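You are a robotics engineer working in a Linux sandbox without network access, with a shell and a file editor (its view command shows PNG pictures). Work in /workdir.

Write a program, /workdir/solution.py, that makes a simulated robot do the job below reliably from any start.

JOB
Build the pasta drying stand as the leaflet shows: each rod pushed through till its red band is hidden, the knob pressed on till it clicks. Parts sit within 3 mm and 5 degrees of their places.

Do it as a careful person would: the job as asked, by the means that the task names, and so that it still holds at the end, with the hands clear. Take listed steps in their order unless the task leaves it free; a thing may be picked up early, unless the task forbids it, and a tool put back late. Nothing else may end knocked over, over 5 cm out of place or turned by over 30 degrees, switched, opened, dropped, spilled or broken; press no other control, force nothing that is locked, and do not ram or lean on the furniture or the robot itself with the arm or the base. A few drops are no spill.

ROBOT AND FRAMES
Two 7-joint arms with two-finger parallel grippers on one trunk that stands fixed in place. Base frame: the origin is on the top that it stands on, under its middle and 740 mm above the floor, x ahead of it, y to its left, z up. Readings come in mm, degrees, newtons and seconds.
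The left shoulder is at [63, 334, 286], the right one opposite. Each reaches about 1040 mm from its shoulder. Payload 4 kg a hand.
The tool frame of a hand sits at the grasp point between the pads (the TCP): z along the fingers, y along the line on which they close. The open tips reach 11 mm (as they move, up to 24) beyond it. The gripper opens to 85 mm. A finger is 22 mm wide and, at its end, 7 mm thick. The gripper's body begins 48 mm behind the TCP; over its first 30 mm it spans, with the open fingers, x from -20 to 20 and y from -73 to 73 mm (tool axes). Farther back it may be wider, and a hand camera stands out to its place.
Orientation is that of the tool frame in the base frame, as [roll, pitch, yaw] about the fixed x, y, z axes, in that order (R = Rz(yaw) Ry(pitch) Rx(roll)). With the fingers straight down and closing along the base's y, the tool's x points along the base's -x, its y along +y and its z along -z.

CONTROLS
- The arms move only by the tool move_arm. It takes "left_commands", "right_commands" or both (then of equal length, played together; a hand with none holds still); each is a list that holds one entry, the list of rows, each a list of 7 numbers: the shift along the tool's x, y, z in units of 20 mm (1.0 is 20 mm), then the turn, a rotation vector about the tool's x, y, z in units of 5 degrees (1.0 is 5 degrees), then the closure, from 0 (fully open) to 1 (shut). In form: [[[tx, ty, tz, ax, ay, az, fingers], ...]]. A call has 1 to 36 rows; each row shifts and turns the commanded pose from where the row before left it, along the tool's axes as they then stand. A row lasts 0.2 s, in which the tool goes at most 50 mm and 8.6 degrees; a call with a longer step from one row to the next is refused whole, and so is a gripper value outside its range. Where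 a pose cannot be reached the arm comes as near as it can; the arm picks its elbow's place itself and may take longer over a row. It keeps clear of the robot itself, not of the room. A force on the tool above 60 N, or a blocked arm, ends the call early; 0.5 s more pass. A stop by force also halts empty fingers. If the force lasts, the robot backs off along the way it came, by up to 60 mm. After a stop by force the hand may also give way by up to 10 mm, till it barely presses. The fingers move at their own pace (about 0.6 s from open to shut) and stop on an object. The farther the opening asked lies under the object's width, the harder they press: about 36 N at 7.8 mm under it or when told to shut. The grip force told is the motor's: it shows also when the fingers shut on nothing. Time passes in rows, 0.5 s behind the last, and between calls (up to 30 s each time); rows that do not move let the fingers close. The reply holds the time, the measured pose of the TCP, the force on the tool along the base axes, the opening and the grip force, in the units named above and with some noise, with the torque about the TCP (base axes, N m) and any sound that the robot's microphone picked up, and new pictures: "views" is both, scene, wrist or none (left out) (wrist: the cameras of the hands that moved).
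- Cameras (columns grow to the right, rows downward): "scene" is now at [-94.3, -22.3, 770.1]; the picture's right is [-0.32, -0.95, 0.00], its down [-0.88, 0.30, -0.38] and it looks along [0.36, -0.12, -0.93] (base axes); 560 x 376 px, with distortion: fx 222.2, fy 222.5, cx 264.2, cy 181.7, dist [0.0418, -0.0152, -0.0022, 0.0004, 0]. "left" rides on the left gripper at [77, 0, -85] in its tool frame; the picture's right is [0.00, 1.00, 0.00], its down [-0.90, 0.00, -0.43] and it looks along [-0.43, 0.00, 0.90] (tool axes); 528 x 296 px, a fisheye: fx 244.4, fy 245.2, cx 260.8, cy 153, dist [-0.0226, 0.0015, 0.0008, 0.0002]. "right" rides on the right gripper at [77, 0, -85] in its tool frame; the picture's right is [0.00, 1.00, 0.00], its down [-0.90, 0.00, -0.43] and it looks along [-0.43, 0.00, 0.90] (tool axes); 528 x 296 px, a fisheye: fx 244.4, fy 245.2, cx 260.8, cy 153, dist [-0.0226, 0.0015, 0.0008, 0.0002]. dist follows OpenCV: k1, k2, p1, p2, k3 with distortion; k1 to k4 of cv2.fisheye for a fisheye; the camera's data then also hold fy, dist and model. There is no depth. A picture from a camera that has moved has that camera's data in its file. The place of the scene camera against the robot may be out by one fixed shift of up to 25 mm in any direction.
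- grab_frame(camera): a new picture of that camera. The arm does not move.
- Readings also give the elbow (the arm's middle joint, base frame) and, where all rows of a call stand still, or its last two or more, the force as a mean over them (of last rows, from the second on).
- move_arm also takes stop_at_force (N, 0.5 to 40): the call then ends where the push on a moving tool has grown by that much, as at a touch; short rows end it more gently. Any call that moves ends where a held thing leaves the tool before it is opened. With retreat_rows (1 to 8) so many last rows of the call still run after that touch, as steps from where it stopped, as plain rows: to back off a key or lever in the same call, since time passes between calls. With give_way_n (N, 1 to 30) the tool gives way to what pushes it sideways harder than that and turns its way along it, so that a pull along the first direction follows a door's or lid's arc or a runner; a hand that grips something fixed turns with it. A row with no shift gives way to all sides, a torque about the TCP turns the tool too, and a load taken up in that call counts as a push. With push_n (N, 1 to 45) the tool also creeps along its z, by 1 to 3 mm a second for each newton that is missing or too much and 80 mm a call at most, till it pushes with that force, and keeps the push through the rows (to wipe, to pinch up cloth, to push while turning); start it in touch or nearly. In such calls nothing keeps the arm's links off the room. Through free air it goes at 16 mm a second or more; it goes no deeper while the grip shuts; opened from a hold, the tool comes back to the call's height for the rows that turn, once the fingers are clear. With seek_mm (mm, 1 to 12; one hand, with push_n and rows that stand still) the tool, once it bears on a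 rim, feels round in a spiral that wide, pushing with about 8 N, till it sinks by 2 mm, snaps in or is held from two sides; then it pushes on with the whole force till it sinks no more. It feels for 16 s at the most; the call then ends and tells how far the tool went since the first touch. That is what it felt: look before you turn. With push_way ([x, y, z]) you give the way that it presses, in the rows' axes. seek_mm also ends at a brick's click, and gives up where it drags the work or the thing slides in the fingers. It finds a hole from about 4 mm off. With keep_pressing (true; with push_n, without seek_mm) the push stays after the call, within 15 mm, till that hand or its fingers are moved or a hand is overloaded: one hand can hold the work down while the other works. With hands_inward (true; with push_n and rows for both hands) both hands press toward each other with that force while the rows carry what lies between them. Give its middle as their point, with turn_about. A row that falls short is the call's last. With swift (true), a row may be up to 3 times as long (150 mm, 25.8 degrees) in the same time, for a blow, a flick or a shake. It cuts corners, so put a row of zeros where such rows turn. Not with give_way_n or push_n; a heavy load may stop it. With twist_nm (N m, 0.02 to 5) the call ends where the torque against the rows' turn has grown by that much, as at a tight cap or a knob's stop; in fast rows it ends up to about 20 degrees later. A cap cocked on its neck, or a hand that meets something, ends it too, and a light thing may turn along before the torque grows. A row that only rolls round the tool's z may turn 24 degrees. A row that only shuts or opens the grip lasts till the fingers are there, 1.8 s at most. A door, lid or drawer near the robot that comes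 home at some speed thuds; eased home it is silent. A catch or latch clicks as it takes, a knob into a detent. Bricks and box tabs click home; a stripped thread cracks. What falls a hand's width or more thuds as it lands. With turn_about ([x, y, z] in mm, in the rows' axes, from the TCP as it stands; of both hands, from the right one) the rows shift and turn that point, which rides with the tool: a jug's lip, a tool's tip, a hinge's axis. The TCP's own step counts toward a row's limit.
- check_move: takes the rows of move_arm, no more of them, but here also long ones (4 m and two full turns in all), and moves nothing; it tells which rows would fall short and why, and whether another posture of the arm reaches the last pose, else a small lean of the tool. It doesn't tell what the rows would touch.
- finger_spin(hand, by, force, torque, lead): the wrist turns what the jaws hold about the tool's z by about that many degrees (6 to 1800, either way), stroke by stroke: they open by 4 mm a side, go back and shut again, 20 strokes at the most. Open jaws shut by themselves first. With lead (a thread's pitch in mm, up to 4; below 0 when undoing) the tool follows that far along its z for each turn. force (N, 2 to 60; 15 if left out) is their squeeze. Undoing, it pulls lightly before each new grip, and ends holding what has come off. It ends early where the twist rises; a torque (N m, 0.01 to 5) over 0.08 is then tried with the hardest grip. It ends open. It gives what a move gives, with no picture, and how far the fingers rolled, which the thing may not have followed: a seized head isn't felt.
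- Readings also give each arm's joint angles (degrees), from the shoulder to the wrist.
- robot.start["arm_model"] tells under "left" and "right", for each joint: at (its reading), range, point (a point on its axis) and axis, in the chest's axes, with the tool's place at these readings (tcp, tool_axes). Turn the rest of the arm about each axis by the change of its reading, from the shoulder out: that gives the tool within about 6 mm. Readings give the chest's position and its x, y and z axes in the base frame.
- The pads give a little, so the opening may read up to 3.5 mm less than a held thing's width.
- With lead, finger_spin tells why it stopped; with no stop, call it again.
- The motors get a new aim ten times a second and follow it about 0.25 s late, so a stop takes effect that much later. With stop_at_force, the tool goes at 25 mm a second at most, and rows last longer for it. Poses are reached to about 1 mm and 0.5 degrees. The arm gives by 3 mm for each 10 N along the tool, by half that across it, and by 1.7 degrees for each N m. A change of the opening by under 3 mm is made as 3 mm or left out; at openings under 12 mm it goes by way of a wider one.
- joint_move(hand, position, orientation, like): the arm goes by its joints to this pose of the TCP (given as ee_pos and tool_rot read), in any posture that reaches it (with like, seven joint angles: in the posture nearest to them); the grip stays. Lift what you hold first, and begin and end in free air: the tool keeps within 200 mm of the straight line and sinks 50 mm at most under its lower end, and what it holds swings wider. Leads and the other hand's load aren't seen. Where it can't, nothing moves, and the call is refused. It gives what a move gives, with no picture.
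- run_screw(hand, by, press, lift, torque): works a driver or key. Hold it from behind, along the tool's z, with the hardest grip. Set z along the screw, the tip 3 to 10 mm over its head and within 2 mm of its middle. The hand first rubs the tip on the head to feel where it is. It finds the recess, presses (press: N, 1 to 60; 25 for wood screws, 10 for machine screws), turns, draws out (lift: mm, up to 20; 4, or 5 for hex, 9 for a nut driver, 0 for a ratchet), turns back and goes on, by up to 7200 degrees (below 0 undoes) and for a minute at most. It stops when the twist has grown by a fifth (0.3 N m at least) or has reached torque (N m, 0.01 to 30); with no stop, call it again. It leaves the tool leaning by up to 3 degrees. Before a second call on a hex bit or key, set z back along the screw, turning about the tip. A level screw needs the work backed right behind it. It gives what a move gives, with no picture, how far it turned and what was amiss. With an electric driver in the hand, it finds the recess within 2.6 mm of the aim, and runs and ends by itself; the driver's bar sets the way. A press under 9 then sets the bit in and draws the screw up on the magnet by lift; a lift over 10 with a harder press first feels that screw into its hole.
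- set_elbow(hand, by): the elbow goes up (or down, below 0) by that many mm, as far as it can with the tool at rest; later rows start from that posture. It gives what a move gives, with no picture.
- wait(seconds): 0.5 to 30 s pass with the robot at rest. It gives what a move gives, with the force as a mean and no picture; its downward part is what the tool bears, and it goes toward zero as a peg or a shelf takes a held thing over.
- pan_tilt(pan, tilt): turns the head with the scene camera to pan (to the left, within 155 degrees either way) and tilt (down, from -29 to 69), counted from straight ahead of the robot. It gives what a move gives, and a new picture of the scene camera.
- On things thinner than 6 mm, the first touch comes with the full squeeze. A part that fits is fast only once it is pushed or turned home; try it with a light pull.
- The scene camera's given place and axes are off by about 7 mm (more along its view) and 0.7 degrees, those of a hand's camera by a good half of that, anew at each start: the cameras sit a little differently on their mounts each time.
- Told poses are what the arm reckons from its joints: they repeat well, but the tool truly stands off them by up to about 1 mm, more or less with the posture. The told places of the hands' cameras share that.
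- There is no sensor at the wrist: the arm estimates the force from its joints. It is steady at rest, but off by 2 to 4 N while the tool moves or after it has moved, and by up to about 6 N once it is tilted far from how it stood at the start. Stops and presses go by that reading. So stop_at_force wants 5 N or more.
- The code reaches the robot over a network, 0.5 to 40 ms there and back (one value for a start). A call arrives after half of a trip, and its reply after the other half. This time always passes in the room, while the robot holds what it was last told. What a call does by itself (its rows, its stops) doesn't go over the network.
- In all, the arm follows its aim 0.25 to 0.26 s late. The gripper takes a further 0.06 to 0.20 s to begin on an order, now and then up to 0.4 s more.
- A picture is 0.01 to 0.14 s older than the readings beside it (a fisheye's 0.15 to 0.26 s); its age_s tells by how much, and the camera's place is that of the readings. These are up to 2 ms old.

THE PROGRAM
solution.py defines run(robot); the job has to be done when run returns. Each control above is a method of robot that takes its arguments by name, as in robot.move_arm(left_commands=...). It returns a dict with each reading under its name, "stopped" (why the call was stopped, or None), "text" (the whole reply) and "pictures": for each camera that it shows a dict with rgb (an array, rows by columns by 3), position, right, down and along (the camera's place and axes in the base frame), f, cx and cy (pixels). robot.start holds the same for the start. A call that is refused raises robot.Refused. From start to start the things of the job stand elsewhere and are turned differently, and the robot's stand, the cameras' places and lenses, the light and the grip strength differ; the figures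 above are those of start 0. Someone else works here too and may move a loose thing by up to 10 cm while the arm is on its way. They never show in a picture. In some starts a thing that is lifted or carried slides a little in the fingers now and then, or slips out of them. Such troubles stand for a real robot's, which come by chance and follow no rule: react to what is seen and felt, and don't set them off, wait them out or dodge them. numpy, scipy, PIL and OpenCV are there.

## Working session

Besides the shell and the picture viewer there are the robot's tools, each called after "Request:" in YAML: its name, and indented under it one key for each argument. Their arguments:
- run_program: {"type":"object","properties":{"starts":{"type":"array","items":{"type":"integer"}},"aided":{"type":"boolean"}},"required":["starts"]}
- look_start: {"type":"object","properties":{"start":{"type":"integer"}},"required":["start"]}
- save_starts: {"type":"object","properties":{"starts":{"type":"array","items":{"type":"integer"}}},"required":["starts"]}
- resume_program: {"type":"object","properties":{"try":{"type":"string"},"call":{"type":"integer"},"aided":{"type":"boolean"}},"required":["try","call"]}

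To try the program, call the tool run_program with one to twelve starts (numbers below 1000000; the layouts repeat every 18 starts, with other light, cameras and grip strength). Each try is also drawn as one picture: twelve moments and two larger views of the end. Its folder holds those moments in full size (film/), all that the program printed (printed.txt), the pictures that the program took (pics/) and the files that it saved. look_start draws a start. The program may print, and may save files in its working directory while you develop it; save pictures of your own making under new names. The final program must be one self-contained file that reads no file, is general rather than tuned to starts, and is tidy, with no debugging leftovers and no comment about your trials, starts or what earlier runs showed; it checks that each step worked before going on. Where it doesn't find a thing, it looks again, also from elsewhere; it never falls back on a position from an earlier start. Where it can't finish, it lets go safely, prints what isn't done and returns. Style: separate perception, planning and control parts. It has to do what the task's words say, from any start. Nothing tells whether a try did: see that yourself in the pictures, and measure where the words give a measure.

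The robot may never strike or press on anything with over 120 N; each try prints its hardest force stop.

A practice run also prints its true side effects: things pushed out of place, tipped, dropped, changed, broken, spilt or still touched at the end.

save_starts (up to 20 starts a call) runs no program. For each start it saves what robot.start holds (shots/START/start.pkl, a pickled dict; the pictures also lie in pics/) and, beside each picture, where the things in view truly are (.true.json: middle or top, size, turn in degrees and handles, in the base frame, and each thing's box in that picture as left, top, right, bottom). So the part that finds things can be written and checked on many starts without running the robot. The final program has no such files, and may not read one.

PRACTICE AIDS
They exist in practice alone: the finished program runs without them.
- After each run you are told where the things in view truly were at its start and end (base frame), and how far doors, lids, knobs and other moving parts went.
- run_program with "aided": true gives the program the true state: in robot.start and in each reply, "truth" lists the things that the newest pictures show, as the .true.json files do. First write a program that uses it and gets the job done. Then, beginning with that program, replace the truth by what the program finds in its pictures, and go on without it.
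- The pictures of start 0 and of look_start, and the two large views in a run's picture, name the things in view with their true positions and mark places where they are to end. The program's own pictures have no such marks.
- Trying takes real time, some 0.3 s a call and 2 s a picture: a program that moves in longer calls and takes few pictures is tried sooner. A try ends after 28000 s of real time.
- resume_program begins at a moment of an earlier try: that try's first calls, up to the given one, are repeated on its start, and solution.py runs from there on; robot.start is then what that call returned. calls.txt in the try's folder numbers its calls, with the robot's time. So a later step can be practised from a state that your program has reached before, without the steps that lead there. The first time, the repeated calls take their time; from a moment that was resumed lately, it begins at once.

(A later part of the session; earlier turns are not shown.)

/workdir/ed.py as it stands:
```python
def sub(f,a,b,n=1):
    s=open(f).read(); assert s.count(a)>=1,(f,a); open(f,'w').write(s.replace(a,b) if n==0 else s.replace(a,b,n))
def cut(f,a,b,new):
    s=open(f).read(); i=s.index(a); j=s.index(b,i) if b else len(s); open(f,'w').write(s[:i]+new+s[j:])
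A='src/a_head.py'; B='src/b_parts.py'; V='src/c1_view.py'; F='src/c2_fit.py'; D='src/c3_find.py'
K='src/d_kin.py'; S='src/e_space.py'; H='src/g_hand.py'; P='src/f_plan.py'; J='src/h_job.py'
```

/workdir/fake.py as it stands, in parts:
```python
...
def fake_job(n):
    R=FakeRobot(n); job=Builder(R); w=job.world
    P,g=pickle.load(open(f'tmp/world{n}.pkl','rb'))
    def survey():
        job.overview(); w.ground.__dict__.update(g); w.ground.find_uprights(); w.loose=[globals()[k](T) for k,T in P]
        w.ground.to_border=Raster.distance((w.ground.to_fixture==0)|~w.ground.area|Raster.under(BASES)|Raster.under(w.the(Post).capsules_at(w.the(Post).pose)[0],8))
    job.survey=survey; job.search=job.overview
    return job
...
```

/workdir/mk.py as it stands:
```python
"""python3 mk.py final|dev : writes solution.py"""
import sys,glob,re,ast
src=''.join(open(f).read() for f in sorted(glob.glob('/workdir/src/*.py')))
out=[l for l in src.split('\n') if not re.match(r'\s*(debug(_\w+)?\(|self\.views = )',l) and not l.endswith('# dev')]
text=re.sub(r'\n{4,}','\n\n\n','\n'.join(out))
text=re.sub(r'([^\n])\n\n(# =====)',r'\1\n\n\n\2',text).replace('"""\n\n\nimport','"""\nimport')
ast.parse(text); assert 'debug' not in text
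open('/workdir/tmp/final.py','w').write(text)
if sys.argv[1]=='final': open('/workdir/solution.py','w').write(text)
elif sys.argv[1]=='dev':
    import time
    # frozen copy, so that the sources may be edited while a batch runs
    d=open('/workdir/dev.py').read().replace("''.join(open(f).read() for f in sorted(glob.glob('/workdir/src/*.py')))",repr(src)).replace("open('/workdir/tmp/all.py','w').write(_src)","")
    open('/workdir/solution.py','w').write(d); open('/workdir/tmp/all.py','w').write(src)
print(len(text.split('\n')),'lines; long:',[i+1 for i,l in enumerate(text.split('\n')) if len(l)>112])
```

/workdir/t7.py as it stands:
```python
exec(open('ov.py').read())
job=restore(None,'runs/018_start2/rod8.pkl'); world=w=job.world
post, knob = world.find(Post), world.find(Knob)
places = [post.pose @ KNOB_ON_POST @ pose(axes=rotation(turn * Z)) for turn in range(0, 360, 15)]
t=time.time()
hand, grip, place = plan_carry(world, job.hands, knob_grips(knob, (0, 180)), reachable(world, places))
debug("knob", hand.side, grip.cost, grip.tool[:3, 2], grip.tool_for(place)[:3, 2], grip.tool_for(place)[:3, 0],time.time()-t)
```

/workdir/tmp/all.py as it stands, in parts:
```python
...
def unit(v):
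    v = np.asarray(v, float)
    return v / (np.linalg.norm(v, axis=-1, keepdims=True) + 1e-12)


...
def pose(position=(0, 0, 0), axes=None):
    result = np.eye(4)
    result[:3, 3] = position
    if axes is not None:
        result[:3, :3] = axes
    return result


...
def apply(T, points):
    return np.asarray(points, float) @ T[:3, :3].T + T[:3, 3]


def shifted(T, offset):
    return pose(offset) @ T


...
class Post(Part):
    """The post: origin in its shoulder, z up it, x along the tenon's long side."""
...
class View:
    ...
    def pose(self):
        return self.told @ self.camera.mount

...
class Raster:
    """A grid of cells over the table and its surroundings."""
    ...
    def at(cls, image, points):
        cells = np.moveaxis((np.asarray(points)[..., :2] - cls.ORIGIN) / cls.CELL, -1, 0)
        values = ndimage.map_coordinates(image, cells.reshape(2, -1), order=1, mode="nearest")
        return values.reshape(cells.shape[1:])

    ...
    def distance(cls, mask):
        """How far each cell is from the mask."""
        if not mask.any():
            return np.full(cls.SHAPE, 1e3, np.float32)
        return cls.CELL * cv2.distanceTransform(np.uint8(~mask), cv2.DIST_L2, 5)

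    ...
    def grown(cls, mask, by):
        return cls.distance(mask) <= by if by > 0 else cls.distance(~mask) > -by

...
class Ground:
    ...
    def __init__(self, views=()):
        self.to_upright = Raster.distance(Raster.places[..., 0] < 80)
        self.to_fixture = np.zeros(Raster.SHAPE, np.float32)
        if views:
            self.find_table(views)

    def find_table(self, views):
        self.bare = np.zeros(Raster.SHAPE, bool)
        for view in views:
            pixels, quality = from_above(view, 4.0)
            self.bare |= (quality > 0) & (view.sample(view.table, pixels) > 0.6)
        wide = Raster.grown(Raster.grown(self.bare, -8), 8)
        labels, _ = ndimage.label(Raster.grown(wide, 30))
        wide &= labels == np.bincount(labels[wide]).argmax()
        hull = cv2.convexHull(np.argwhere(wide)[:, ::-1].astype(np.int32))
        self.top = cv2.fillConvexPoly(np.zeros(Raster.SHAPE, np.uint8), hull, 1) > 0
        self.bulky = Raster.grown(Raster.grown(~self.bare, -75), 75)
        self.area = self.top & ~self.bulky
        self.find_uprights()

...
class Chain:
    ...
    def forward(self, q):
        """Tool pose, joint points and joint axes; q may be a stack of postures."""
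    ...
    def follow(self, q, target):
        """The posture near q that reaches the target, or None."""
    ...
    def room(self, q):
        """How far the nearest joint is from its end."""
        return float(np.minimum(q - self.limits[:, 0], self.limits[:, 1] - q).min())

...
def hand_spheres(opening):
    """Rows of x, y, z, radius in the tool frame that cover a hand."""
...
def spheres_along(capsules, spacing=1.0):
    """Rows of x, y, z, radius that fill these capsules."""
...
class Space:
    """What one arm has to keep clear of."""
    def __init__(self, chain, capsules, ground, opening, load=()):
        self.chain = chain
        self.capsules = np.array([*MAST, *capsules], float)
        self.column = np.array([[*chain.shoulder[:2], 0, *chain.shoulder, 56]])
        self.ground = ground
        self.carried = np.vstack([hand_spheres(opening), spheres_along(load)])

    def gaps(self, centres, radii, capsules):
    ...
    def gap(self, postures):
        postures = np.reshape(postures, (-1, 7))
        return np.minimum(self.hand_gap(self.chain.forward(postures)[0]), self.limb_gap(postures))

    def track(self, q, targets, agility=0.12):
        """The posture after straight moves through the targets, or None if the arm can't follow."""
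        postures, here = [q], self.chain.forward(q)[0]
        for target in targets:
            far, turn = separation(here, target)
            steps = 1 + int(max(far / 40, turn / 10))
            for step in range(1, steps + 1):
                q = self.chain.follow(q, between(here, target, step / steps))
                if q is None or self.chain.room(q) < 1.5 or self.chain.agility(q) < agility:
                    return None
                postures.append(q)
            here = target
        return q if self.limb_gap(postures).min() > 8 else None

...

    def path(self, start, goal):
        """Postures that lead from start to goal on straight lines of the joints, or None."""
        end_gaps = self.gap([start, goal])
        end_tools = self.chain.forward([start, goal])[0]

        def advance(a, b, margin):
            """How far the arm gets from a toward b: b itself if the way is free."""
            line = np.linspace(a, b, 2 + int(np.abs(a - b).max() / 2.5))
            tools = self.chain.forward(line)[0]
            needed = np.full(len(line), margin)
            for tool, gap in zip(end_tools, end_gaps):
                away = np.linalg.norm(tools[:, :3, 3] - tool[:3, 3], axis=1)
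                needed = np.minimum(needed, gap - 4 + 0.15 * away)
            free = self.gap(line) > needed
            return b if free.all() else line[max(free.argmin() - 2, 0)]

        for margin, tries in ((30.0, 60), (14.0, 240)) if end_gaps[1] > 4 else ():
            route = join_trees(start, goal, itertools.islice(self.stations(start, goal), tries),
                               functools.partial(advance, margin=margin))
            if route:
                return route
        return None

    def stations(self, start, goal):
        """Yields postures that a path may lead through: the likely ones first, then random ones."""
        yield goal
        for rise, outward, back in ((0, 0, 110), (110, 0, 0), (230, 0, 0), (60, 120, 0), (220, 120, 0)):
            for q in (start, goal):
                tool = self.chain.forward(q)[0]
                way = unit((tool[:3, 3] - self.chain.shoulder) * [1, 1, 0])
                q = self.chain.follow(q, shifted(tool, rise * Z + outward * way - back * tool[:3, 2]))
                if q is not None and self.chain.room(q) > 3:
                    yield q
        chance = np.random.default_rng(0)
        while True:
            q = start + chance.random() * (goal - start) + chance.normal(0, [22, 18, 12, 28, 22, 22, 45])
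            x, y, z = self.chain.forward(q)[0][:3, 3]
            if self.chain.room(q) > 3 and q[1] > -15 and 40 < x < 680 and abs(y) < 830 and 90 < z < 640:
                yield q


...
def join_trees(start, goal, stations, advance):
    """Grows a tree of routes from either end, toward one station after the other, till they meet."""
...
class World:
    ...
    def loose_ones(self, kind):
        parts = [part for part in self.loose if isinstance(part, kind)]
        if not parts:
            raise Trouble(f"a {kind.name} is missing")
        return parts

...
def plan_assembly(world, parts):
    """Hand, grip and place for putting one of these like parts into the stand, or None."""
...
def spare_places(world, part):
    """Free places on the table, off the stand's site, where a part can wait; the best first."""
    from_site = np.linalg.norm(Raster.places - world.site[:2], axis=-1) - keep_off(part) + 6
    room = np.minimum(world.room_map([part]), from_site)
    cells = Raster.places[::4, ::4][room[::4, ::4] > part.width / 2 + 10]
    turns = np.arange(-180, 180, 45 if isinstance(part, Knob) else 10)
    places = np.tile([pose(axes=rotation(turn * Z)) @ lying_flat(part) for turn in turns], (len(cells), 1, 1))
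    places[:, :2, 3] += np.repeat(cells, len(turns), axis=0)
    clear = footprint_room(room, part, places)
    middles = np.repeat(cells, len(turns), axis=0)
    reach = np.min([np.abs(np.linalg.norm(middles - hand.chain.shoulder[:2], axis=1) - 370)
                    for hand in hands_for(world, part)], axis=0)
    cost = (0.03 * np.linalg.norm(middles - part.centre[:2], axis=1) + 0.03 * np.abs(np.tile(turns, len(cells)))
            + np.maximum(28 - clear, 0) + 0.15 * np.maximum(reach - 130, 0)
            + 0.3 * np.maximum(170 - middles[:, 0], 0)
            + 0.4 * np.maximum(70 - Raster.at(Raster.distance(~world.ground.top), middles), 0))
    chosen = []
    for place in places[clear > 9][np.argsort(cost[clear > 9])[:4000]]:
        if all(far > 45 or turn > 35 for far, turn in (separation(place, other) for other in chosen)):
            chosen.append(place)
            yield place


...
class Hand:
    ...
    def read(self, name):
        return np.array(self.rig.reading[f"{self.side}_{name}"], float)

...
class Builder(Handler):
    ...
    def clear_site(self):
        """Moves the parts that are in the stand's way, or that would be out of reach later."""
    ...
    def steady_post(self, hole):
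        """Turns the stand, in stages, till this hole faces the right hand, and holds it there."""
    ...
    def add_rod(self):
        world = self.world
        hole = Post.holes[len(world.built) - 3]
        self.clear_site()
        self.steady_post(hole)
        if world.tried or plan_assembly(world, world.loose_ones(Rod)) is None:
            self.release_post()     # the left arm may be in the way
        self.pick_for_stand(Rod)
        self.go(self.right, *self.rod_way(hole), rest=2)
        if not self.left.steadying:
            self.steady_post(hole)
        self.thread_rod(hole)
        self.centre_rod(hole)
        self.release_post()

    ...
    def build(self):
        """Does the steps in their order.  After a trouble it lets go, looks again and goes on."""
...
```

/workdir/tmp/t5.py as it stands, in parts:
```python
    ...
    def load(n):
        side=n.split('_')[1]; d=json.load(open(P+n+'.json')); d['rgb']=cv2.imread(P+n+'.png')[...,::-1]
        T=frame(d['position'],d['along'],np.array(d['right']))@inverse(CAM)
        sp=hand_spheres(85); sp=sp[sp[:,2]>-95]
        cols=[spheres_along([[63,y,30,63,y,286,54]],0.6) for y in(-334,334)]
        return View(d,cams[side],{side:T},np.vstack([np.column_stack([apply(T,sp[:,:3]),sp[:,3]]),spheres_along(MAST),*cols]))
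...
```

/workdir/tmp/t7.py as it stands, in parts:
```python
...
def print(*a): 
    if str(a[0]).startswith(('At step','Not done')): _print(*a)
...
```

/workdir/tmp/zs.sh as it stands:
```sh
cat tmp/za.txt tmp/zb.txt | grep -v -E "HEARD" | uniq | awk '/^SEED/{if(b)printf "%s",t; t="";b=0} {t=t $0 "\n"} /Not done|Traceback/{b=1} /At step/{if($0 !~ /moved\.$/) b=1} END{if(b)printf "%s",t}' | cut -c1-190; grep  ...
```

```bash
cd /workdir; cat > tmp/e1.py <<'E'
from ed import *
sub(D,'''        self.to_fixture = np.zeros(Raster.SHAPE, np.float32)
''','''        self.to_fixture = np.zeros(Raster.SHAPE, np.float32)
        self.inset = np.zeros(Raster.SHAPE, np.float32)     # from the table's edge; below 0 beyond it
''')
sub(D,'''        self.bulky = Raster.grown(Raster.grown(~self.bare, -75), 75)
''','''        self.inset = Raster.distance(~self.top) - Raster.distance(self.top)
        self.bulky = Raster.grown(Raster.grown(~self.bare, -75), 75)
''')
sub(P,"Raster.at(Raster.distance(~world.ground.top), middles)","Raster.at(world.ground.inset, middles)")
sub(S,'''        self.carried = np.vstack([hand_spheres(opening), spheres_along(load)])
''','''        self.load = spheres_along(load)
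        self.carried = np.vstack([hand_spheres(opening), self.load])
''')
sub(S,'''    def track(self, q, targets''','''    def inset(self, tools):
        """How far the middle of the load is inside the table's edge at each tool pose."""
        middle = np.r_[self.load[:, :3].mean(0), 1]
        return Raster.at(self.ground.inset, tools @ middle)

    def track(self, q, targets''')
cut(S,'''    def path(self, start, goal):''','''        chance = np.random.default_rng(0)''','''    def path(self, start, goal):
        """Postures that lead from start to goal on straight lines of the joints, or None.

        If it can be done, a load stays over the table, so that it is not lost should it slip.
        """
        end_gaps = self.gap([start, goal])
        end_tools = self.chain.forward([start, goal])[0]

        def advance(a, b, margin, inset):
            """How far the arm gets from a toward b: b itself if the way is free."""
            line = np.linspace(a, b, 2 + int(np.abs(a - b).max() / 2.5))
            tools = self.chain.forward(line)[0]
            away = np.linalg.norm(tools[:, None, :3, 3] - end_tools[:, :3, 3], axis=-1)
            free = self.gap(line) > np.minimum(margin, (end_gaps - 4 + 0.15 * away).min(1))
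            if inset:
                free &= self.inset(tools) > np.minimum(inset, (self.inset(end_tools) - 15 + 0.1 * away).min(1))
            return b if free.all() else line[max(free.argmin() - 2, 0)]

        demands = [(30.0, 110, 80), (22.0, 50, 160)] if len(self.load) else []
        for margin, inset, tries in [*demands, (30.0, None, 60), (14.0, None, 240)] if end_gaps[1] > 4 else ():
            route = join_trees(start, goal, itertools.islice(self.stations(start, goal), tries),
                               functools.partial(advance, margin=margin, inset=inset))
            if route:
                return route
        return None

    def stations(self, start, goal):
        """Yields postures that a path may lead through: the likely ones first, then random ones."""
        yield goal
        for rise, outward, back in ((0, 0, 110), (110, 0, 0), (230, 0, 0), (60, 120, 0), (220, 120, 0)):
            for q in (start, goal):
                tool = self.chain.forward(q)[0]
                way = unit((tool[:3, 3] - self.chain.shoulder) * [1, 1, 0])
                q = self.chain.follow(q, shifted(tool, rise * Z + outward * way - back * tool[:3, 2]))
                if q is not None and self.chain.room(q) > 3:
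                    yield q
''')
E
PYTHONPATH=. python3 tmp/e1.py
sed -i 's/w.ground.find_uprights(); w.loose/w.ground.inset=Raster.distance(~w.ground.top)-Raster.distance(w.ground.top); w.ground.find_uprights(); w.loose/' fake.py
grep -n "ground" fuzz.py | head
cat > tmp/t7r.sh <<'E'
OMP_NUM_THREADS=1 timeout 570 python3 tmp/t7.py 0 1 2 3 4 5 > tmp/o1.txt 2>&1 & OMP_NUM_THREADS=1 timeout 570 python3 tmp/t7.py 6 7 8 9 10 11 > tmp/o2.txt 2>&1; wait; cat tmp/o1.txt tmp/o2.txt | sed 's/table x< //; s/ y .* site.*\] rows/ rows/'
E
bash tmp/t7r.sh
```

```text
0 531.0 rows 312 out 0 <60 3 zmax 451.0 t 736 r3:56
1 483.0 rows 369 out 0 <60 0 zmax 420.0 t 745 
2 531.0 rows 266 out 0 <60 0 zmax 423.0 t 682 
3 531.0 rows 251 out 0 <60 0 zmax 530.0 t 657 
4 435.0 rows 270 out 0 <60 32 zmax 423.0 t 686 r3:41 r4:37 r5:41 r6:41 r7:41 r8:41 r9:36 r10:41 r11:48
5 483.0 rows 245 out 16 <60 47 zmax 595.0 t 689 r4:51 r5:51 r8:45 r9:44 r10:51 r11:42 k12:-115
[1713   16   82  207]
6 435.0 rows 288 out 0 <60 41 zmax 530.0 t 696 r3:50 r4:41 r5:41 r6:41 r7:41 r8:36 r9:35 r10:35 r11:41
7 435.0 rows 301 out 0 <60 44 zmax 463.0 t 697 r3:58 r4:47 r5:49 r8:48 r9:47 r10:47 r11:46
8 480.0 rows 283 out 0 <60 0 zmax 423.0 t 700 
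9 483.0 rows 308 out 21 <60 37 zmax 477.0 t 711 p2:-164 r3:57 r4:57 r5:57 r6:57 r8:57 r9:57 r10:52 r11:57 k12:56
10 435.0 rows 351 out 11 <60 59 zmax 443.0 t 773 r3:-193 r4:43 r5:43 r6:43 r7:55 r8:43 r9:38 r10:38 r11:39
11 435.0 rows 272 out 0 <60 40 zmax 423.0 t 654 r3:45 r4:39 r5:41 r6:45 r7:45 r8:40 r9:39 r10:45 r11:45
[1803   32  221  482]
```

```bash
cd /workdir; cat > tmp/t8.py <<'E'
__name__='x'
exec(open('/workdir/fake.py').read())
def debug(*a): pass
import sys
_path=Space.path
def path(s,a,b):
    t=time.time(); r=_path(s,a,b)
    if len(s.load) and r:
        line=np.vstack([np.linspace(p,q,12) for p,q in zip(r,r[1:])]); T=s.chain.forward(line)[0]; d=s.inset(T)
        if d.min()<20 or time.time()-t>3:
            print('built',len(job.world.built),'sh',s.chain.shoulder.round(),'min',d.min().round(),'ends',d[[0,-1]].round(),'cpu',round(time.time()-t,1))
            for q in r: T=s.chain.forward(q)[0]; print('   ',q.round(),T[:3,3].round(),apply(T,s.load[:,:3].mean(0)).round(),T[:3,2].round(1))
            pickle.dump((s.capsules,s.load,s.carried,a,b),open(f'tmp/path{n}_{len(job.world.built)}.pkl','wb'))
    return r
Space.path=path
for n in map(int,sys.argv[1:]):
    print('LAYOUT',n); job=fake_job(n); job.build(); print(job.world.site)
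E
OMP_NUM_THREADS=1 python3 tmp/t8.py 5 9 10 > tmp/o1.txt 2>&1 & OMP_NUM_THREADS=1 timeout 570 python3 tmp/t8.py 12 13 14 15 16 17 > tmp/o2.txt 2>&1; wait; cat tmp/o1.txt tmp/o2.txt
```

```text
LAYOUT 5
built 12 sh [  60. -330.  286.] min -113.0 ends [149. 177.] cpu 4.5
    [ 23.  20.   9. 134.  -7.  27. 105.] [ 334. -253.   91.] [ 337. -260.   82.] [ 0.  0. -1.]
    [ 21.   3.  45. 132. -62.  -2. 126.] [ 494. -530.  276.] [ 495. -538.  268.] [ 0.6 -0.4 -0.7]
    [ 75.   2.  -7. 122. -55. -68.  50.] [352. 101. 593.] [361. 106. 588.] [0.8 0.5 0.2]
    [105.  13.   0. 136. -93. -91.  30.] [297. -20. 420.] [306. -18. 412.] [ 1.   0.2 -0. ]
built 12 sh [  60. -330.  286.] min -113.0 ends [149. 177.] cpu 5.6
    [ 23.  20.   9. 134.  -7.  27. 105.] [ 334. -253.   91.] [ 337. -260.   82.] [ 0.  0. -1.]
    [ 21.   3.  45. 132. -62.  -2. 126.] [ 494. -530.  276.] [ 495. -538.  268.] [ 0.6 -0.4 -0.7]
    [ 75.   2.  -7. 122. -55. -68.  50.] [352. 101. 593.] [361. 106. 588.] [0.8 0.5 0.2]
    [105.  13.   0. 136. -93. -91.  30.] [297. -20. 420.] [306. -18. 412.] [ 1.   0.2 -0. ]
  HEARD heard: snap 664.2
[306. -18.   0.]
LAYOUT 9
built 2 sh [ 60. 330. 286.] min -168.0 ends [222. 192.] cpu 8.2
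    [  16.   19.   43.  140.  -27.   29. -129.] [298. 410.  97.] [264. 410.  92.] [-0. -0. -1.]
    [ 11.  41.  -0. 117. 107. -98. -22.] [296. -18. 320.] [294. -21. 355.] [-0.5 -0.9  0. ]
    [ 11.  57.   0. 115. 108. -93.  -8.] [296. -18. 210.] [294. -21. 245.] [-0.5 -0.9  0. ]
  HEARD heard: snap 698.0
[294. -21.   0.]
LAYOUT 10
built 3 sh [ 60. 330. 286.] min -193.0 ends [322. 195.] cpu 4.5
    [ 96.  37.   4.  99.  -3.  45. -56.] [  28. -142.   90.] [  65. -167.   71.] [-0. -0. -1.]
    [ 84.  24.   2. 101.  -1.  50. -60.] [ 124. -116.  177.] [ 166. -133.  160.] [ 0.  -0.1 -1. ]
    [ 76.  22.  21.  82. -14.  24. -36.] [ 416. -284.  417.] [ 462. -296.  431.] [ 0.4 -0.7 -0.6]
    [ 48.  18.  16. 106.  23.  17. -45.] [580.  38. 289.] [625.  31. 306.] [ 0.7 -0.2 -0.7]
    [ 62.  21.   0. 133.   0.  27. -68.] [195.  74.  90.] [240.  78.  71.] [ 0.  0. -1.]
built 3 sh [ 60. 330. 286.] min -193.0 ends [322. 195.] cpu 4.3
    [ 96.  37.   4.  99.  -3.  45. -56.] [  28. -142.   90.] [  65. -167.   71.] [-0. -0. -1.]
    [ 84.  24.   2. 101.  -1.  50. -60.] [ 124. -116.  177.] [ 166. -133.  160.] [ 0.  -0.1 -1. ]
    [ 76.  22.  21.  82. -14.  24. -36.] [ 416. -284.  417.] [ 462. -296.  431.] [ 0.4 -0.7 -0.6]
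    [ 48.  18.  16. 106.  23.  17. -45.] [580.  38. 289.] [625.  31. 306.] [ 0.7 -0.2 -0.7]
    [ 62.  21.   0. 133.   0.  27. -68.] [195.  74.  90.] [240.  78.  71.] [ 0.  0. -1.]
  HEARD heard: snap 757.0
[279. -90.   0.]
LAYOUT 12
  HEARD heard: snap 694.5
[279. -84.   0.]
LAYOUT 13
  HEARD heard: snap 638.8
[294.  18.   0.]
LAYOUT 14
  HEARD heard: snap 699.2
[ 282. -192.    0.]
LAYOUT 15
  HEARD heard: snap 691.6
[ 312. -159.    0.]
LAYOUT 16
built 12 sh [  60. -330.  286.] min -50.0 ends [ 73. 156.] cpu 4.2
    [ 39.  33.  36. 122.  -2.  42.  59.] [ 367. -340.   89.] [ 362. -350.   80.] [-0.2 -0.3 -0.9]
    [34. 27. 40. 79.  1. 87. 67.] [ 487. -345.  309.] [ 482. -354.  300.] [-0.2 -0.3 -0.9]
    [ -2.  38. -31.  63. -47. 112. 105.] [371. -23. 483.] [364. -18. 472.] [-0.7  0.6 -0.3]
    [-16.  27. -31.  92. -42. 108. 126.] [ 286. -107.  423.] [ 279. -102.  412.] [-0.7  0.6 -0.3]
built 12 sh [  60. -330.  286.] min -50.0 ends [ 73. 156.] cpu 3.8
    [ 39.  33.  36. 122.  -2.  42.  59.] [ 367. -340.   89.] [ 362. -350.   80.] [-0.2 -0.3 -0.9]
    [34. 27. 40. 79.  1. 87. 67.] [ 487. -345.  309.] [ 482. -354.  300.] [-0.2 -0.3 -0.9]
    [ -2.  38. -31.  63. -47. 112. 105.] [371. -23. 483.] [364. -18. 472.] [-0.7  0.6 -0.3]
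    [-16.  27. -31.  92. -42. 108. 126.] [ 286. -107.  423.] [ 279. -102.  412.] [-0.7  0.6 -0.3]
  HEARD heard: snap 698.8
[ 279. -102.    0.]
LAYOUT 17
At step 13: the left arm has no free path to [  76. -191.  110.].
built 12 sh [ 60. 330. 286.] min 87.0 ends [340. 195.] cpu 4.4
    [ 75.  41. -30. 102.  58.  40.  89.] [  88. -205.   89.] [  95. -214.   80.] [ 0.2 -0.3 -0.9]
    [ 69.  33. -38.  93.  43.  56. 105.] [  92. -207.  202.] [  99. -215.  193.] [ 0.2 -0.2 -0.9]
    [ 65.  16.  -8.  71.  20.  65. 104.] [ 329. -183.  440.] [ 340. -187.  433.] [ 0.4 -0.3 -0.8]
    [ 28.  14. -17.  66. -14. 105.  95.] [284.  22. 457.] [286.  25. 444.] [-0.3 -0.2 -0.9]
    [ 23.  27.   0.  91. -58. 109. 129.] [247. -19. 423.] [240. -24. 413.] [-0.8 -0.5 -0.3]
built 12 sh [ 60. 330. 286.] min 87.0 ends [340. 195.] cpu 4.1
    [ 75.  41. -30. 102.  58.  40.  89.] [  88. -205.   89.] [  95. -214.   80.] [ 0.2 -0.3 -0.9]
    [ 69.  33. -38.  93.  43.  56. 105.] [  92. -207.  202.] [  99. -215.  193.] [ 0.2 -0.2 -0.9]
    [ 65.  16.  -8.  71.  20.  65. 104.] [ 329. -183.  440.] [ 340. -187.  433.] [ 0.4 -0.3 -0.8]
    [ 28.  14. -17.  66. -14. 105.  95.] [284.  22. 457.] [286.  25. 444.] [-0.3 -0.2 -0.9]
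    [ 23.  27.   0.  91. -58. 109. 129.] [247. -19. 423.] [240. -24. 413.] [-0.8 -0.5 -0.3]
  HEARD heard: snap 751.4
[240. -24.   0.]
```

```bash
cd /workdir; cat > tmp/e1.py <<'E'
from ed import *
sub(S,'''[(30.0, 110, 80), (22.0, 50, 160)]''','''[(30.0, 110, 80), (18.0, 45, 240)]''')
sub(S,'''itertools.islice(self.stations(start, goal), tries)''','''itertools.islice(self.stations(start, goal, inset), tries)''')
sub(S,'''    def stations(self, start, goal):''','''    def stations(self, start, goal, inset):''')
sub(S,'''        while True:
            q = start + chance.random() * (goal - start) + chance.normal(0, [22, 18, 12, 28, 22, 22, 45])
            x, y, z = self.chain.forward(q)[0][:3, 3]
            if self.chain.room(q) > 3 and q[1] > -15 and 40 < x < 680 and abs(y) < 830 and 90 < z < 640:
                yield q
''','''        for _ in range(5000):
            q = start + chance.random() * (goal - start) + chance.normal(0, [22, 18, 12, 28, 22, 22, 45])
            tool = self.chain.forward(q)[0]
            x, y, z = tool[:3, 3]
            if (self.chain.room(q) > 3 and q[1] > -15 and 40 < x < 680 and abs(y) < 830 and 90 < z < 640
                    and not (inset and self.inset(tool) < inset)):
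                yield q
''')
E
PYTHONPATH=. python3 tmp/e1.py
OMP_NUM_THREADS=1 python3 tmp/t8.py 5 9  > tmp/o1.txt 2>&1 & OMP_NUM_THREADS=1 timeout 570 python3 tmp/t8.py 10 16 > tmp/o2.txt 2>&1; wait; cat tmp/o1.txt tmp/o2.txt
```

```text
LAYOUT 5
built 12 sh [  60. -330.  286.] min -113.0 ends [149. 177.] cpu 6.7
    [ 23.  20.   9. 134.  -7.  27. 105.] [ 334. -253.   91.] [ 337. -260.   82.] [ 0.  0. -1.]
    [ 21.   3.  45. 132. -62.  -2. 126.] [ 494. -530.  276.] [ 495. -538.  268.] [ 0.6 -0.4 -0.7]
    [ 75.   2.  -7. 122. -55. -68.  50.] [352. 101. 593.] [361. 106. 588.] [0.8 0.5 0.2]
    [105.  13.   0. 136. -93. -91.  30.] [297. -20. 420.] [306. -18. 412.] [ 1.   0.2 -0. ]
built 12 sh [  60. -330.  286.] min -113.0 ends [149. 177.] cpu 6.3
    [ 23.  20.   9. 134.  -7.  27. 105.] [ 334. -253.   91.] [ 337. -260.   82.] [ 0.  0. -1.]
    [ 21.   3.  45. 132. -62.  -2. 126.] [ 494. -530.  276.] [ 495. -538.  268.] [ 0.6 -0.4 -0.7]
    [ 75.   2.  -7. 122. -55. -68.  50.] [352. 101. 593.] [361. 106. 588.] [0.8 0.5 0.2]
    [105.  13.   0. 136. -93. -91.  30.] [297. -20. 420.] [306. -18. 412.] [ 1.   0.2 -0. ]
  HEARD heard: snap 664.2
[306. -18.   0.]
LAYOUT 9
built 2 sh [ 60. 330. 286.] min 90.0 ends [222. 192.] cpu 7.3
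    [  16.   19.   43.  140.  -27.   29. -129.] [298. 410.  97.] [264. 410.  92.] [-0. -0. -1.]
    [ 70.  18.  22. 128. -29.  14. -46.] [325.  -2. 143.] [357.  11. 143.] [ 0.2 -0.3 -0.9]
    [  77.    6.   23.  133.   40.  -20. -130.] [ 301. -121.  298.] [ 333. -109.  293.] [ 0.3 -0.8 -0.5]
    [ 11.  57.   0. 115. 108. -93.  -8.] [296. -18. 210.] [294. -21. 245.] [-0.5 -0.9  0. ]
built 2 sh [ 60. 330. 286.] min 90.0 ends [222. 192.] cpu 5.9
    [  16.   19.   43.  140.  -27.   29. -129.] [298. 410.  97.] [264. 410.  92.] [-0. -0. -1.]
    [ 70.  18.  22. 128. -29.  14. -46.] [325.  -2. 143.] [357.  11. 143.] [ 0.2 -0.3 -0.9]
    [  77.    6.   23.  133.   40.  -20. -130.] [ 301. -121.  298.] [ 333. -109.  293.] [ 0.3 -0.8 -0.5]
    [ 11.  57.   0. 115. 108. -93.  -8.] [296. -18. 210.] [294. -21. 245.] [-0.5 -0.9  0. ]
built 10 sh [  60. -330.  286.] min 52.0 ends [252.  57.] cpu 3.6
    [ 53.  51.  -0.  68.  -8.  67. -48.] [366. 154.  91.] [234. 150.  70.] [-0.2 -0.  -1. ]
    [ 39.  44.  -3.  52. -14.  70. -63.] [532. 171. 266.] [419. 238. 244.] [ 0.   0.4 -0.9]
    [ 15.   8. -14.  98. -15.  48. -60.] [473. -41. 355.] [388.  56. 322.] [ 0.3  0.4 -0.9]
    [ 19.   2.   4. 105.   2.  54. -84.] [ 463. -231.  320.] [ 431. -112.  270.] [ 0.3  0.1 -0.9]
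    [ -1.  23.   0.  69.  -8.  94. -51.] [ 507. -295.  354.] [ 426. -191.  333.] [-0.1  0.1 -1. ]
  HEARD heard: snap 704.9
[294. -21.   0.]
LAYOUT 10
  HEARD heard: snap 749.2
[279. -90.   0.]
LAYOUT 16
built 3 sh [  60. -330.  286.] min 45.0 ends [186.  45.] cpu 3.1
    [ 52.  43.  -2.  84.   2.  52. -55.] [380. 102.  90.] [252. 102.  71.] [ 0.  0. -1.]
    [ -1.  18.   6.  83. -27.  88. -37.] [ 471. -234.  347.] [ 384. -143.  379.] [-0.1  0.4 -0.9]
    [-13.  23.  18.  97.  11.  89. -26.] [ 288. -529.  261.] [ 214. -424.  281.] [-0.5 -0.  -0.8]
    [-10.  18.   0. 103.  -0.  59. -49.] [ 456. -396.  213.] [ 390. -286.  193.] [-0. -0. -1.]
  HEARD heard: snap 703.5
[ 279. -102.    0.]
```

```bash
cd /workdir; cat > tmp/e1.py <<'E'
from ed import *
sub(S,'''[(30.0, 110, 80), (18.0, 45, 240)]''','''[(30.0, 110, 80), (24.0, 40, 240)]''')
sub(S,'''        demands = [(30.0, 110, 80), (24.0, 40, 240)] if len(self.load) else []
        for margin, inset, tries in [*demands, (30.0, None, 60), (14.0, None, 240)] if end_gaps[1] > 4 else ():
''','''        demands = [(30.0, 110.0, 80), (24.0, 40.0, 240)] if len(self.load) else []
        demands += [(30.0, None, 60), (14.0, None, 240)]
        for margin, inset, tries in demands if end_gaps[1] > 4 else ():
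''')
sub(J,'''        hole = Post.holes[len(world.built) - 3]
        self.clear_site()
        self.steady_post(hole)
        if world.tried or plan_assembly(world, world.loose_ones(Rod)) is None:
''','''        hole, rods = Post.holes[len(world.built) - 3], world.loose_ones(Rod)
        self.clear_site()
        self.steady_post(hole)
        if world.tried or plan_assembly(world, rods) is None:
''')
E
PYTHONPATH=. python3 tmp/e1.py
(OMP_NUM_THREADS=1 python3 tmp/t7.py 0 1 2 3 4 5 6 7 8 > tmp/o1.txt 2>&1 & OMP_NUM_THREADS=1 python3 tmp/t7.py 9 10 11 12 13 14 15 16 17 > tmp/o2.txt 2>&1; wait; cat tmp/o1.txt tmp/o2.txt | sed 's/table x< //; s/ y .* site.*\] rows/ rows/')
```

```text
0 531.0 rows 323 out 0 <60 0 zmax 443.0 t 738 
1 483.0 rows 375 out 0 <60 7 zmax 459.0 t 747 p2:45
2 531.0 rows 283 out 0 <60 0 zmax 423.0 t 686 
3 531.0 rows 255 out 0 <60 0 zmax 530.0 t 659 
4 435.0 rows 273 out 0 <60 33 zmax 423.0 t 687 r3:41 r4:37 r5:41 r6:41 r7:41 r8:41 r9:36 r10:41 r11:41
5 483.0 rows 245 out 16 <60 47 zmax 595.0 t 689 r4:51 r5:51 r8:45 r9:44 r10:51 r11:42 k12:-115
6 435.0 rows 288 out 0 <60 41 zmax 530.0 t 696 r3:50 r4:41 r5:41 r6:41 r7:41 r8:36 r9:35 r10:35 r11:41
7 435.0 rows 324 out 0 <60 46 zmax 492.0 t 699 r3:58 r4:47 r5:49 r8:48 r9:47 r10:47 r11:46 k12:59
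8 480.0 rows 272 out 0 <60 0 zmax 442.0 t 697 
[2638   16  174  389]
9 483.0 rows 311 out 0 <60 11 zmax 468.0 t 714 p2:59 r3:57 r4:57 r5:57 r6:57 r8:57 r9:57 r10:57 r11:57
10 435.0 rows 351 out 0 <60 47 zmax 528.0 t 768 r3:43 r4:43 r5:43 r6:43 r7:55 r8:43 r9:38 r10:38 r11:39
11 435.0 rows 266 out 0 <60 45 zmax 423.0 t 653 r3:45 r4:39 r5:41 r6:45 r7:45 r8:40 r9:39 r10:45 r11:45 k12:51
12 432.0 rows 284 out 0 <60 51 zmax 463.0 t 711 r3:38 r4:38 r5:34 r6:38 r7:38 r8:38 r9:32 r10:32 r11:31
13 480.0 rows 289 out 0 <60 19 zmax 593.0 t 649 r3:48 r6:48 r7:48 r9:59 r10:48 r11:42
14 435.0 rows 384 out 11 <60 15 zmax 463.0 t 739 r3:-111
15 480.0 rows 304 out 0 <60 0 zmax 420.0 t 712 
16 435.0 rows 333 out 8 <60 57 zmax 463.0 t 715 r3:-25 r4:45 r5:41 r6:45 r7:45 r8:45 r9:40 r10:38 r11:38
At step 13: the left arm has no free path to [  76. -191.  110.].
17 432.0 rows 303 out 0 <60 37 zmax 620.0 t 763 r3:44 r4:48 r5:40 r6:44 r7:44 r8:44 r9:36 r10:44 r11:44
[2825   19  282  593]
```

```bash
cd /workdir; (OMP_NUM_THREADS=1 python3 fuzz.py 69 55 58 78 79 80 81 > tmp/za.txt 2>&1 & OMP_NUM_THREADS=1 python3 fuzz.py 82 83 84 59 10 14 47 > tmp/zb.txt 2>&1; wait; bash tmp/zs.sh)
```

```text
SEED 69
  layout 0 [('lower', 312, -25), ('upper', 327, -245), ('knob', 412, -153), ('rod', 182, -23), ('rod', 279, -66)]
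   site [ 378. -108.    0.]
   aside knob [ 456. -354.   17.]
   aside rod [120.   6.   6.]
  moved rod [98. 36.  6.]
At step 9: moved.
At step 9: the right arm has no free path to [ 51. 155. 115.].
At step 10: the right arm has no free path to [ 51. 155. 115.].
The stand is built.
  time 938 calls 464 pics 188 swings 17 cpu 69
SEED 82
  layout 12 [('upper', 242, -90), ('lower', 112, -255), ('knob', 180, -161), ('rod', 394, -710), ('rod', 105, -722)]
   site [ 279. -189.    0.]
   aside knob [180.  54.  17.]
At step 3: the other hand cannot get a look at the post.
  moved rod [ 141. -730.    6.]
At step 12: moved.
The stand is built.
  time 898 calls 421 pics 182 swings 9 cpu 42
SEED 10
  layout 13 [('upper', 261, -42), ('lower', 284, 199), ('knob', 353, 478), ('rod', 282, -456), ('rod', 213, -530)]
   site [327.  -9.   0.]
   aside upper foot bar [168. 102.  15.]
  moved post [305. 343.  19.]
At step 3: moved.
At step 4: the left arm has no free path to [284. -27. 236.].
  moved knob [295. 497.  17.]
At step 13: moved.
The stand is built.
  time 764 calls 370 pics 172 swings 15 cpu 93
tmp/za.txt:7
tmp/zb.txt:7
tmp/za.txt:0
tmp/zb.txt:0
```

```bash
cd /workdir; python3 mk.py final; cp solution.py tmp/final_v7.py; rm -rf src_v7; cp -r src src_v7; diff tmp/final_v6.py solution.py; python3 -m pyflakes solution.py 2>&1 | head
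```

```text
2833 lines; long: []
783a784
>         self.inset = np.zeros(Raster.SHAPE, np.float32)     # from the table's edge; below 0 beyond it
796a798
>         self.inset = Raster.distance(~self.top) - Raster.distance(self.top)
1219c1221,1222
<         self.carried = np.vstack([hand_spheres(opening), spheres_along(load)])
---
>         self.load = spheres_along(load)
>         self.carried = np.vstack([hand_spheres(opening), self.load])
1246a1250,1254
>     def inset(self, tools):
>         """How far the middle of the load is inside the table's edge at each tool pose."""
>         middle = np.r_[self.load[:, :3].mean(0), 1]
>         return Raster.at(self.ground.inset, tools @ middle)
> 
1271c1279,1282
<         """Postures that lead from start to goal on straight lines of the joints, or None."""
---
>         """Postures that lead from start to goal on straight lines of the joints, or None.
> 
>         If it can be done, a load stays over the table, so that it is not lost should it slip.
>         """
1275c1286
<         def advance(a, b, margin):
---
>         def advance(a, b, margin, inset):
1279,1283c1290,1293
<             needed = np.full(len(line), margin)
<             for tool, gap in zip(end_tools, end_gaps):
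<                 away = np.linalg.norm(tools[:, :3, 3] - tool[:3, 3], axis=1)
<                 needed = np.minimum(needed, gap - 4 + 0.15 * away)
<             free = self.gap(line) > needed
---
>             away = np.linalg.norm(tools[:, None, :3, 3] - end_tools[:, :3, 3], axis=-1)
>             free = self.gap(line) > np.minimum(margin, (end_gaps - 4 + 0.15 * away).min(1))
>             if inset:
>                 free &= self.inset(tools) > np.minimum(inset, (self.inset(end_tools) - 15 + 0.1 * away).min(1))
1286,1288c1296,1300
<         for margin, tries in ((30.0, 60), (14.0, 240)) if end_gaps[1] > 4 else ():
<             route = join_trees(start, goal, itertools.islice(self.stations(start, goal), tries),
<                                functools.partial(advance, margin=margin))
---
>         demands = [(30.0, 110.0, 80), (24.0, 40.0, 240)] if len(self.load) else []
>         demands += [(30.0, None, 60), (14.0, None, 240)]
>         for margin, inset, tries in demands if end_gaps[1] > 4 else ():
>             route = join_trees(start, goal, itertools.islice(self.stations(start, goal, inset), tries),
>                                functools.partial(advance, margin=margin, inset=inset))
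1293c1305
<     def stations(self, start, goal):
---
>     def stations(self, start, goal, inset):
1304c1316
<         while True:
---
>         for _ in range(5000):
1306,1307c1318,1321
<             x, y, z = self.chain.forward(q)[0][:3, 3]
<             if self.chain.room(q) > 3 and q[1] > -15 and 40 < x < 680 and abs(y) < 830 and 90 < z < 640:
---
>             tool = self.chain.forward(q)[0]
>             x, y, z = tool[:3, 3]
>             if (self.chain.room(q) > 3 and q[1] > -15 and 40 < x < 680 and abs(y) < 830 and 90 < z < 640
>                     and not (inset and self.inset(tool) < inset)):
1725c1739
<             + 0.4 * np.maximum(70 - Raster.at(Raster.distance(~world.ground.top), middles), 0))
---
>             + 0.4 * np.maximum(70 - Raster.at(world.ground.inset, middles), 0))
2643c2657
<         hole = Post.holes[len(world.built) - 3]
---
>         hole, rods = Post.holes[len(world.built) - 3], world.loose_ones(Rod)
2646c2660
<         if world.tried or plan_assembly(world, world.loose_ones(Rod)) is None:
---
>         if world.tried or plan_assembly(world, rods) is None:
python3.13: No module named pyflakes
```

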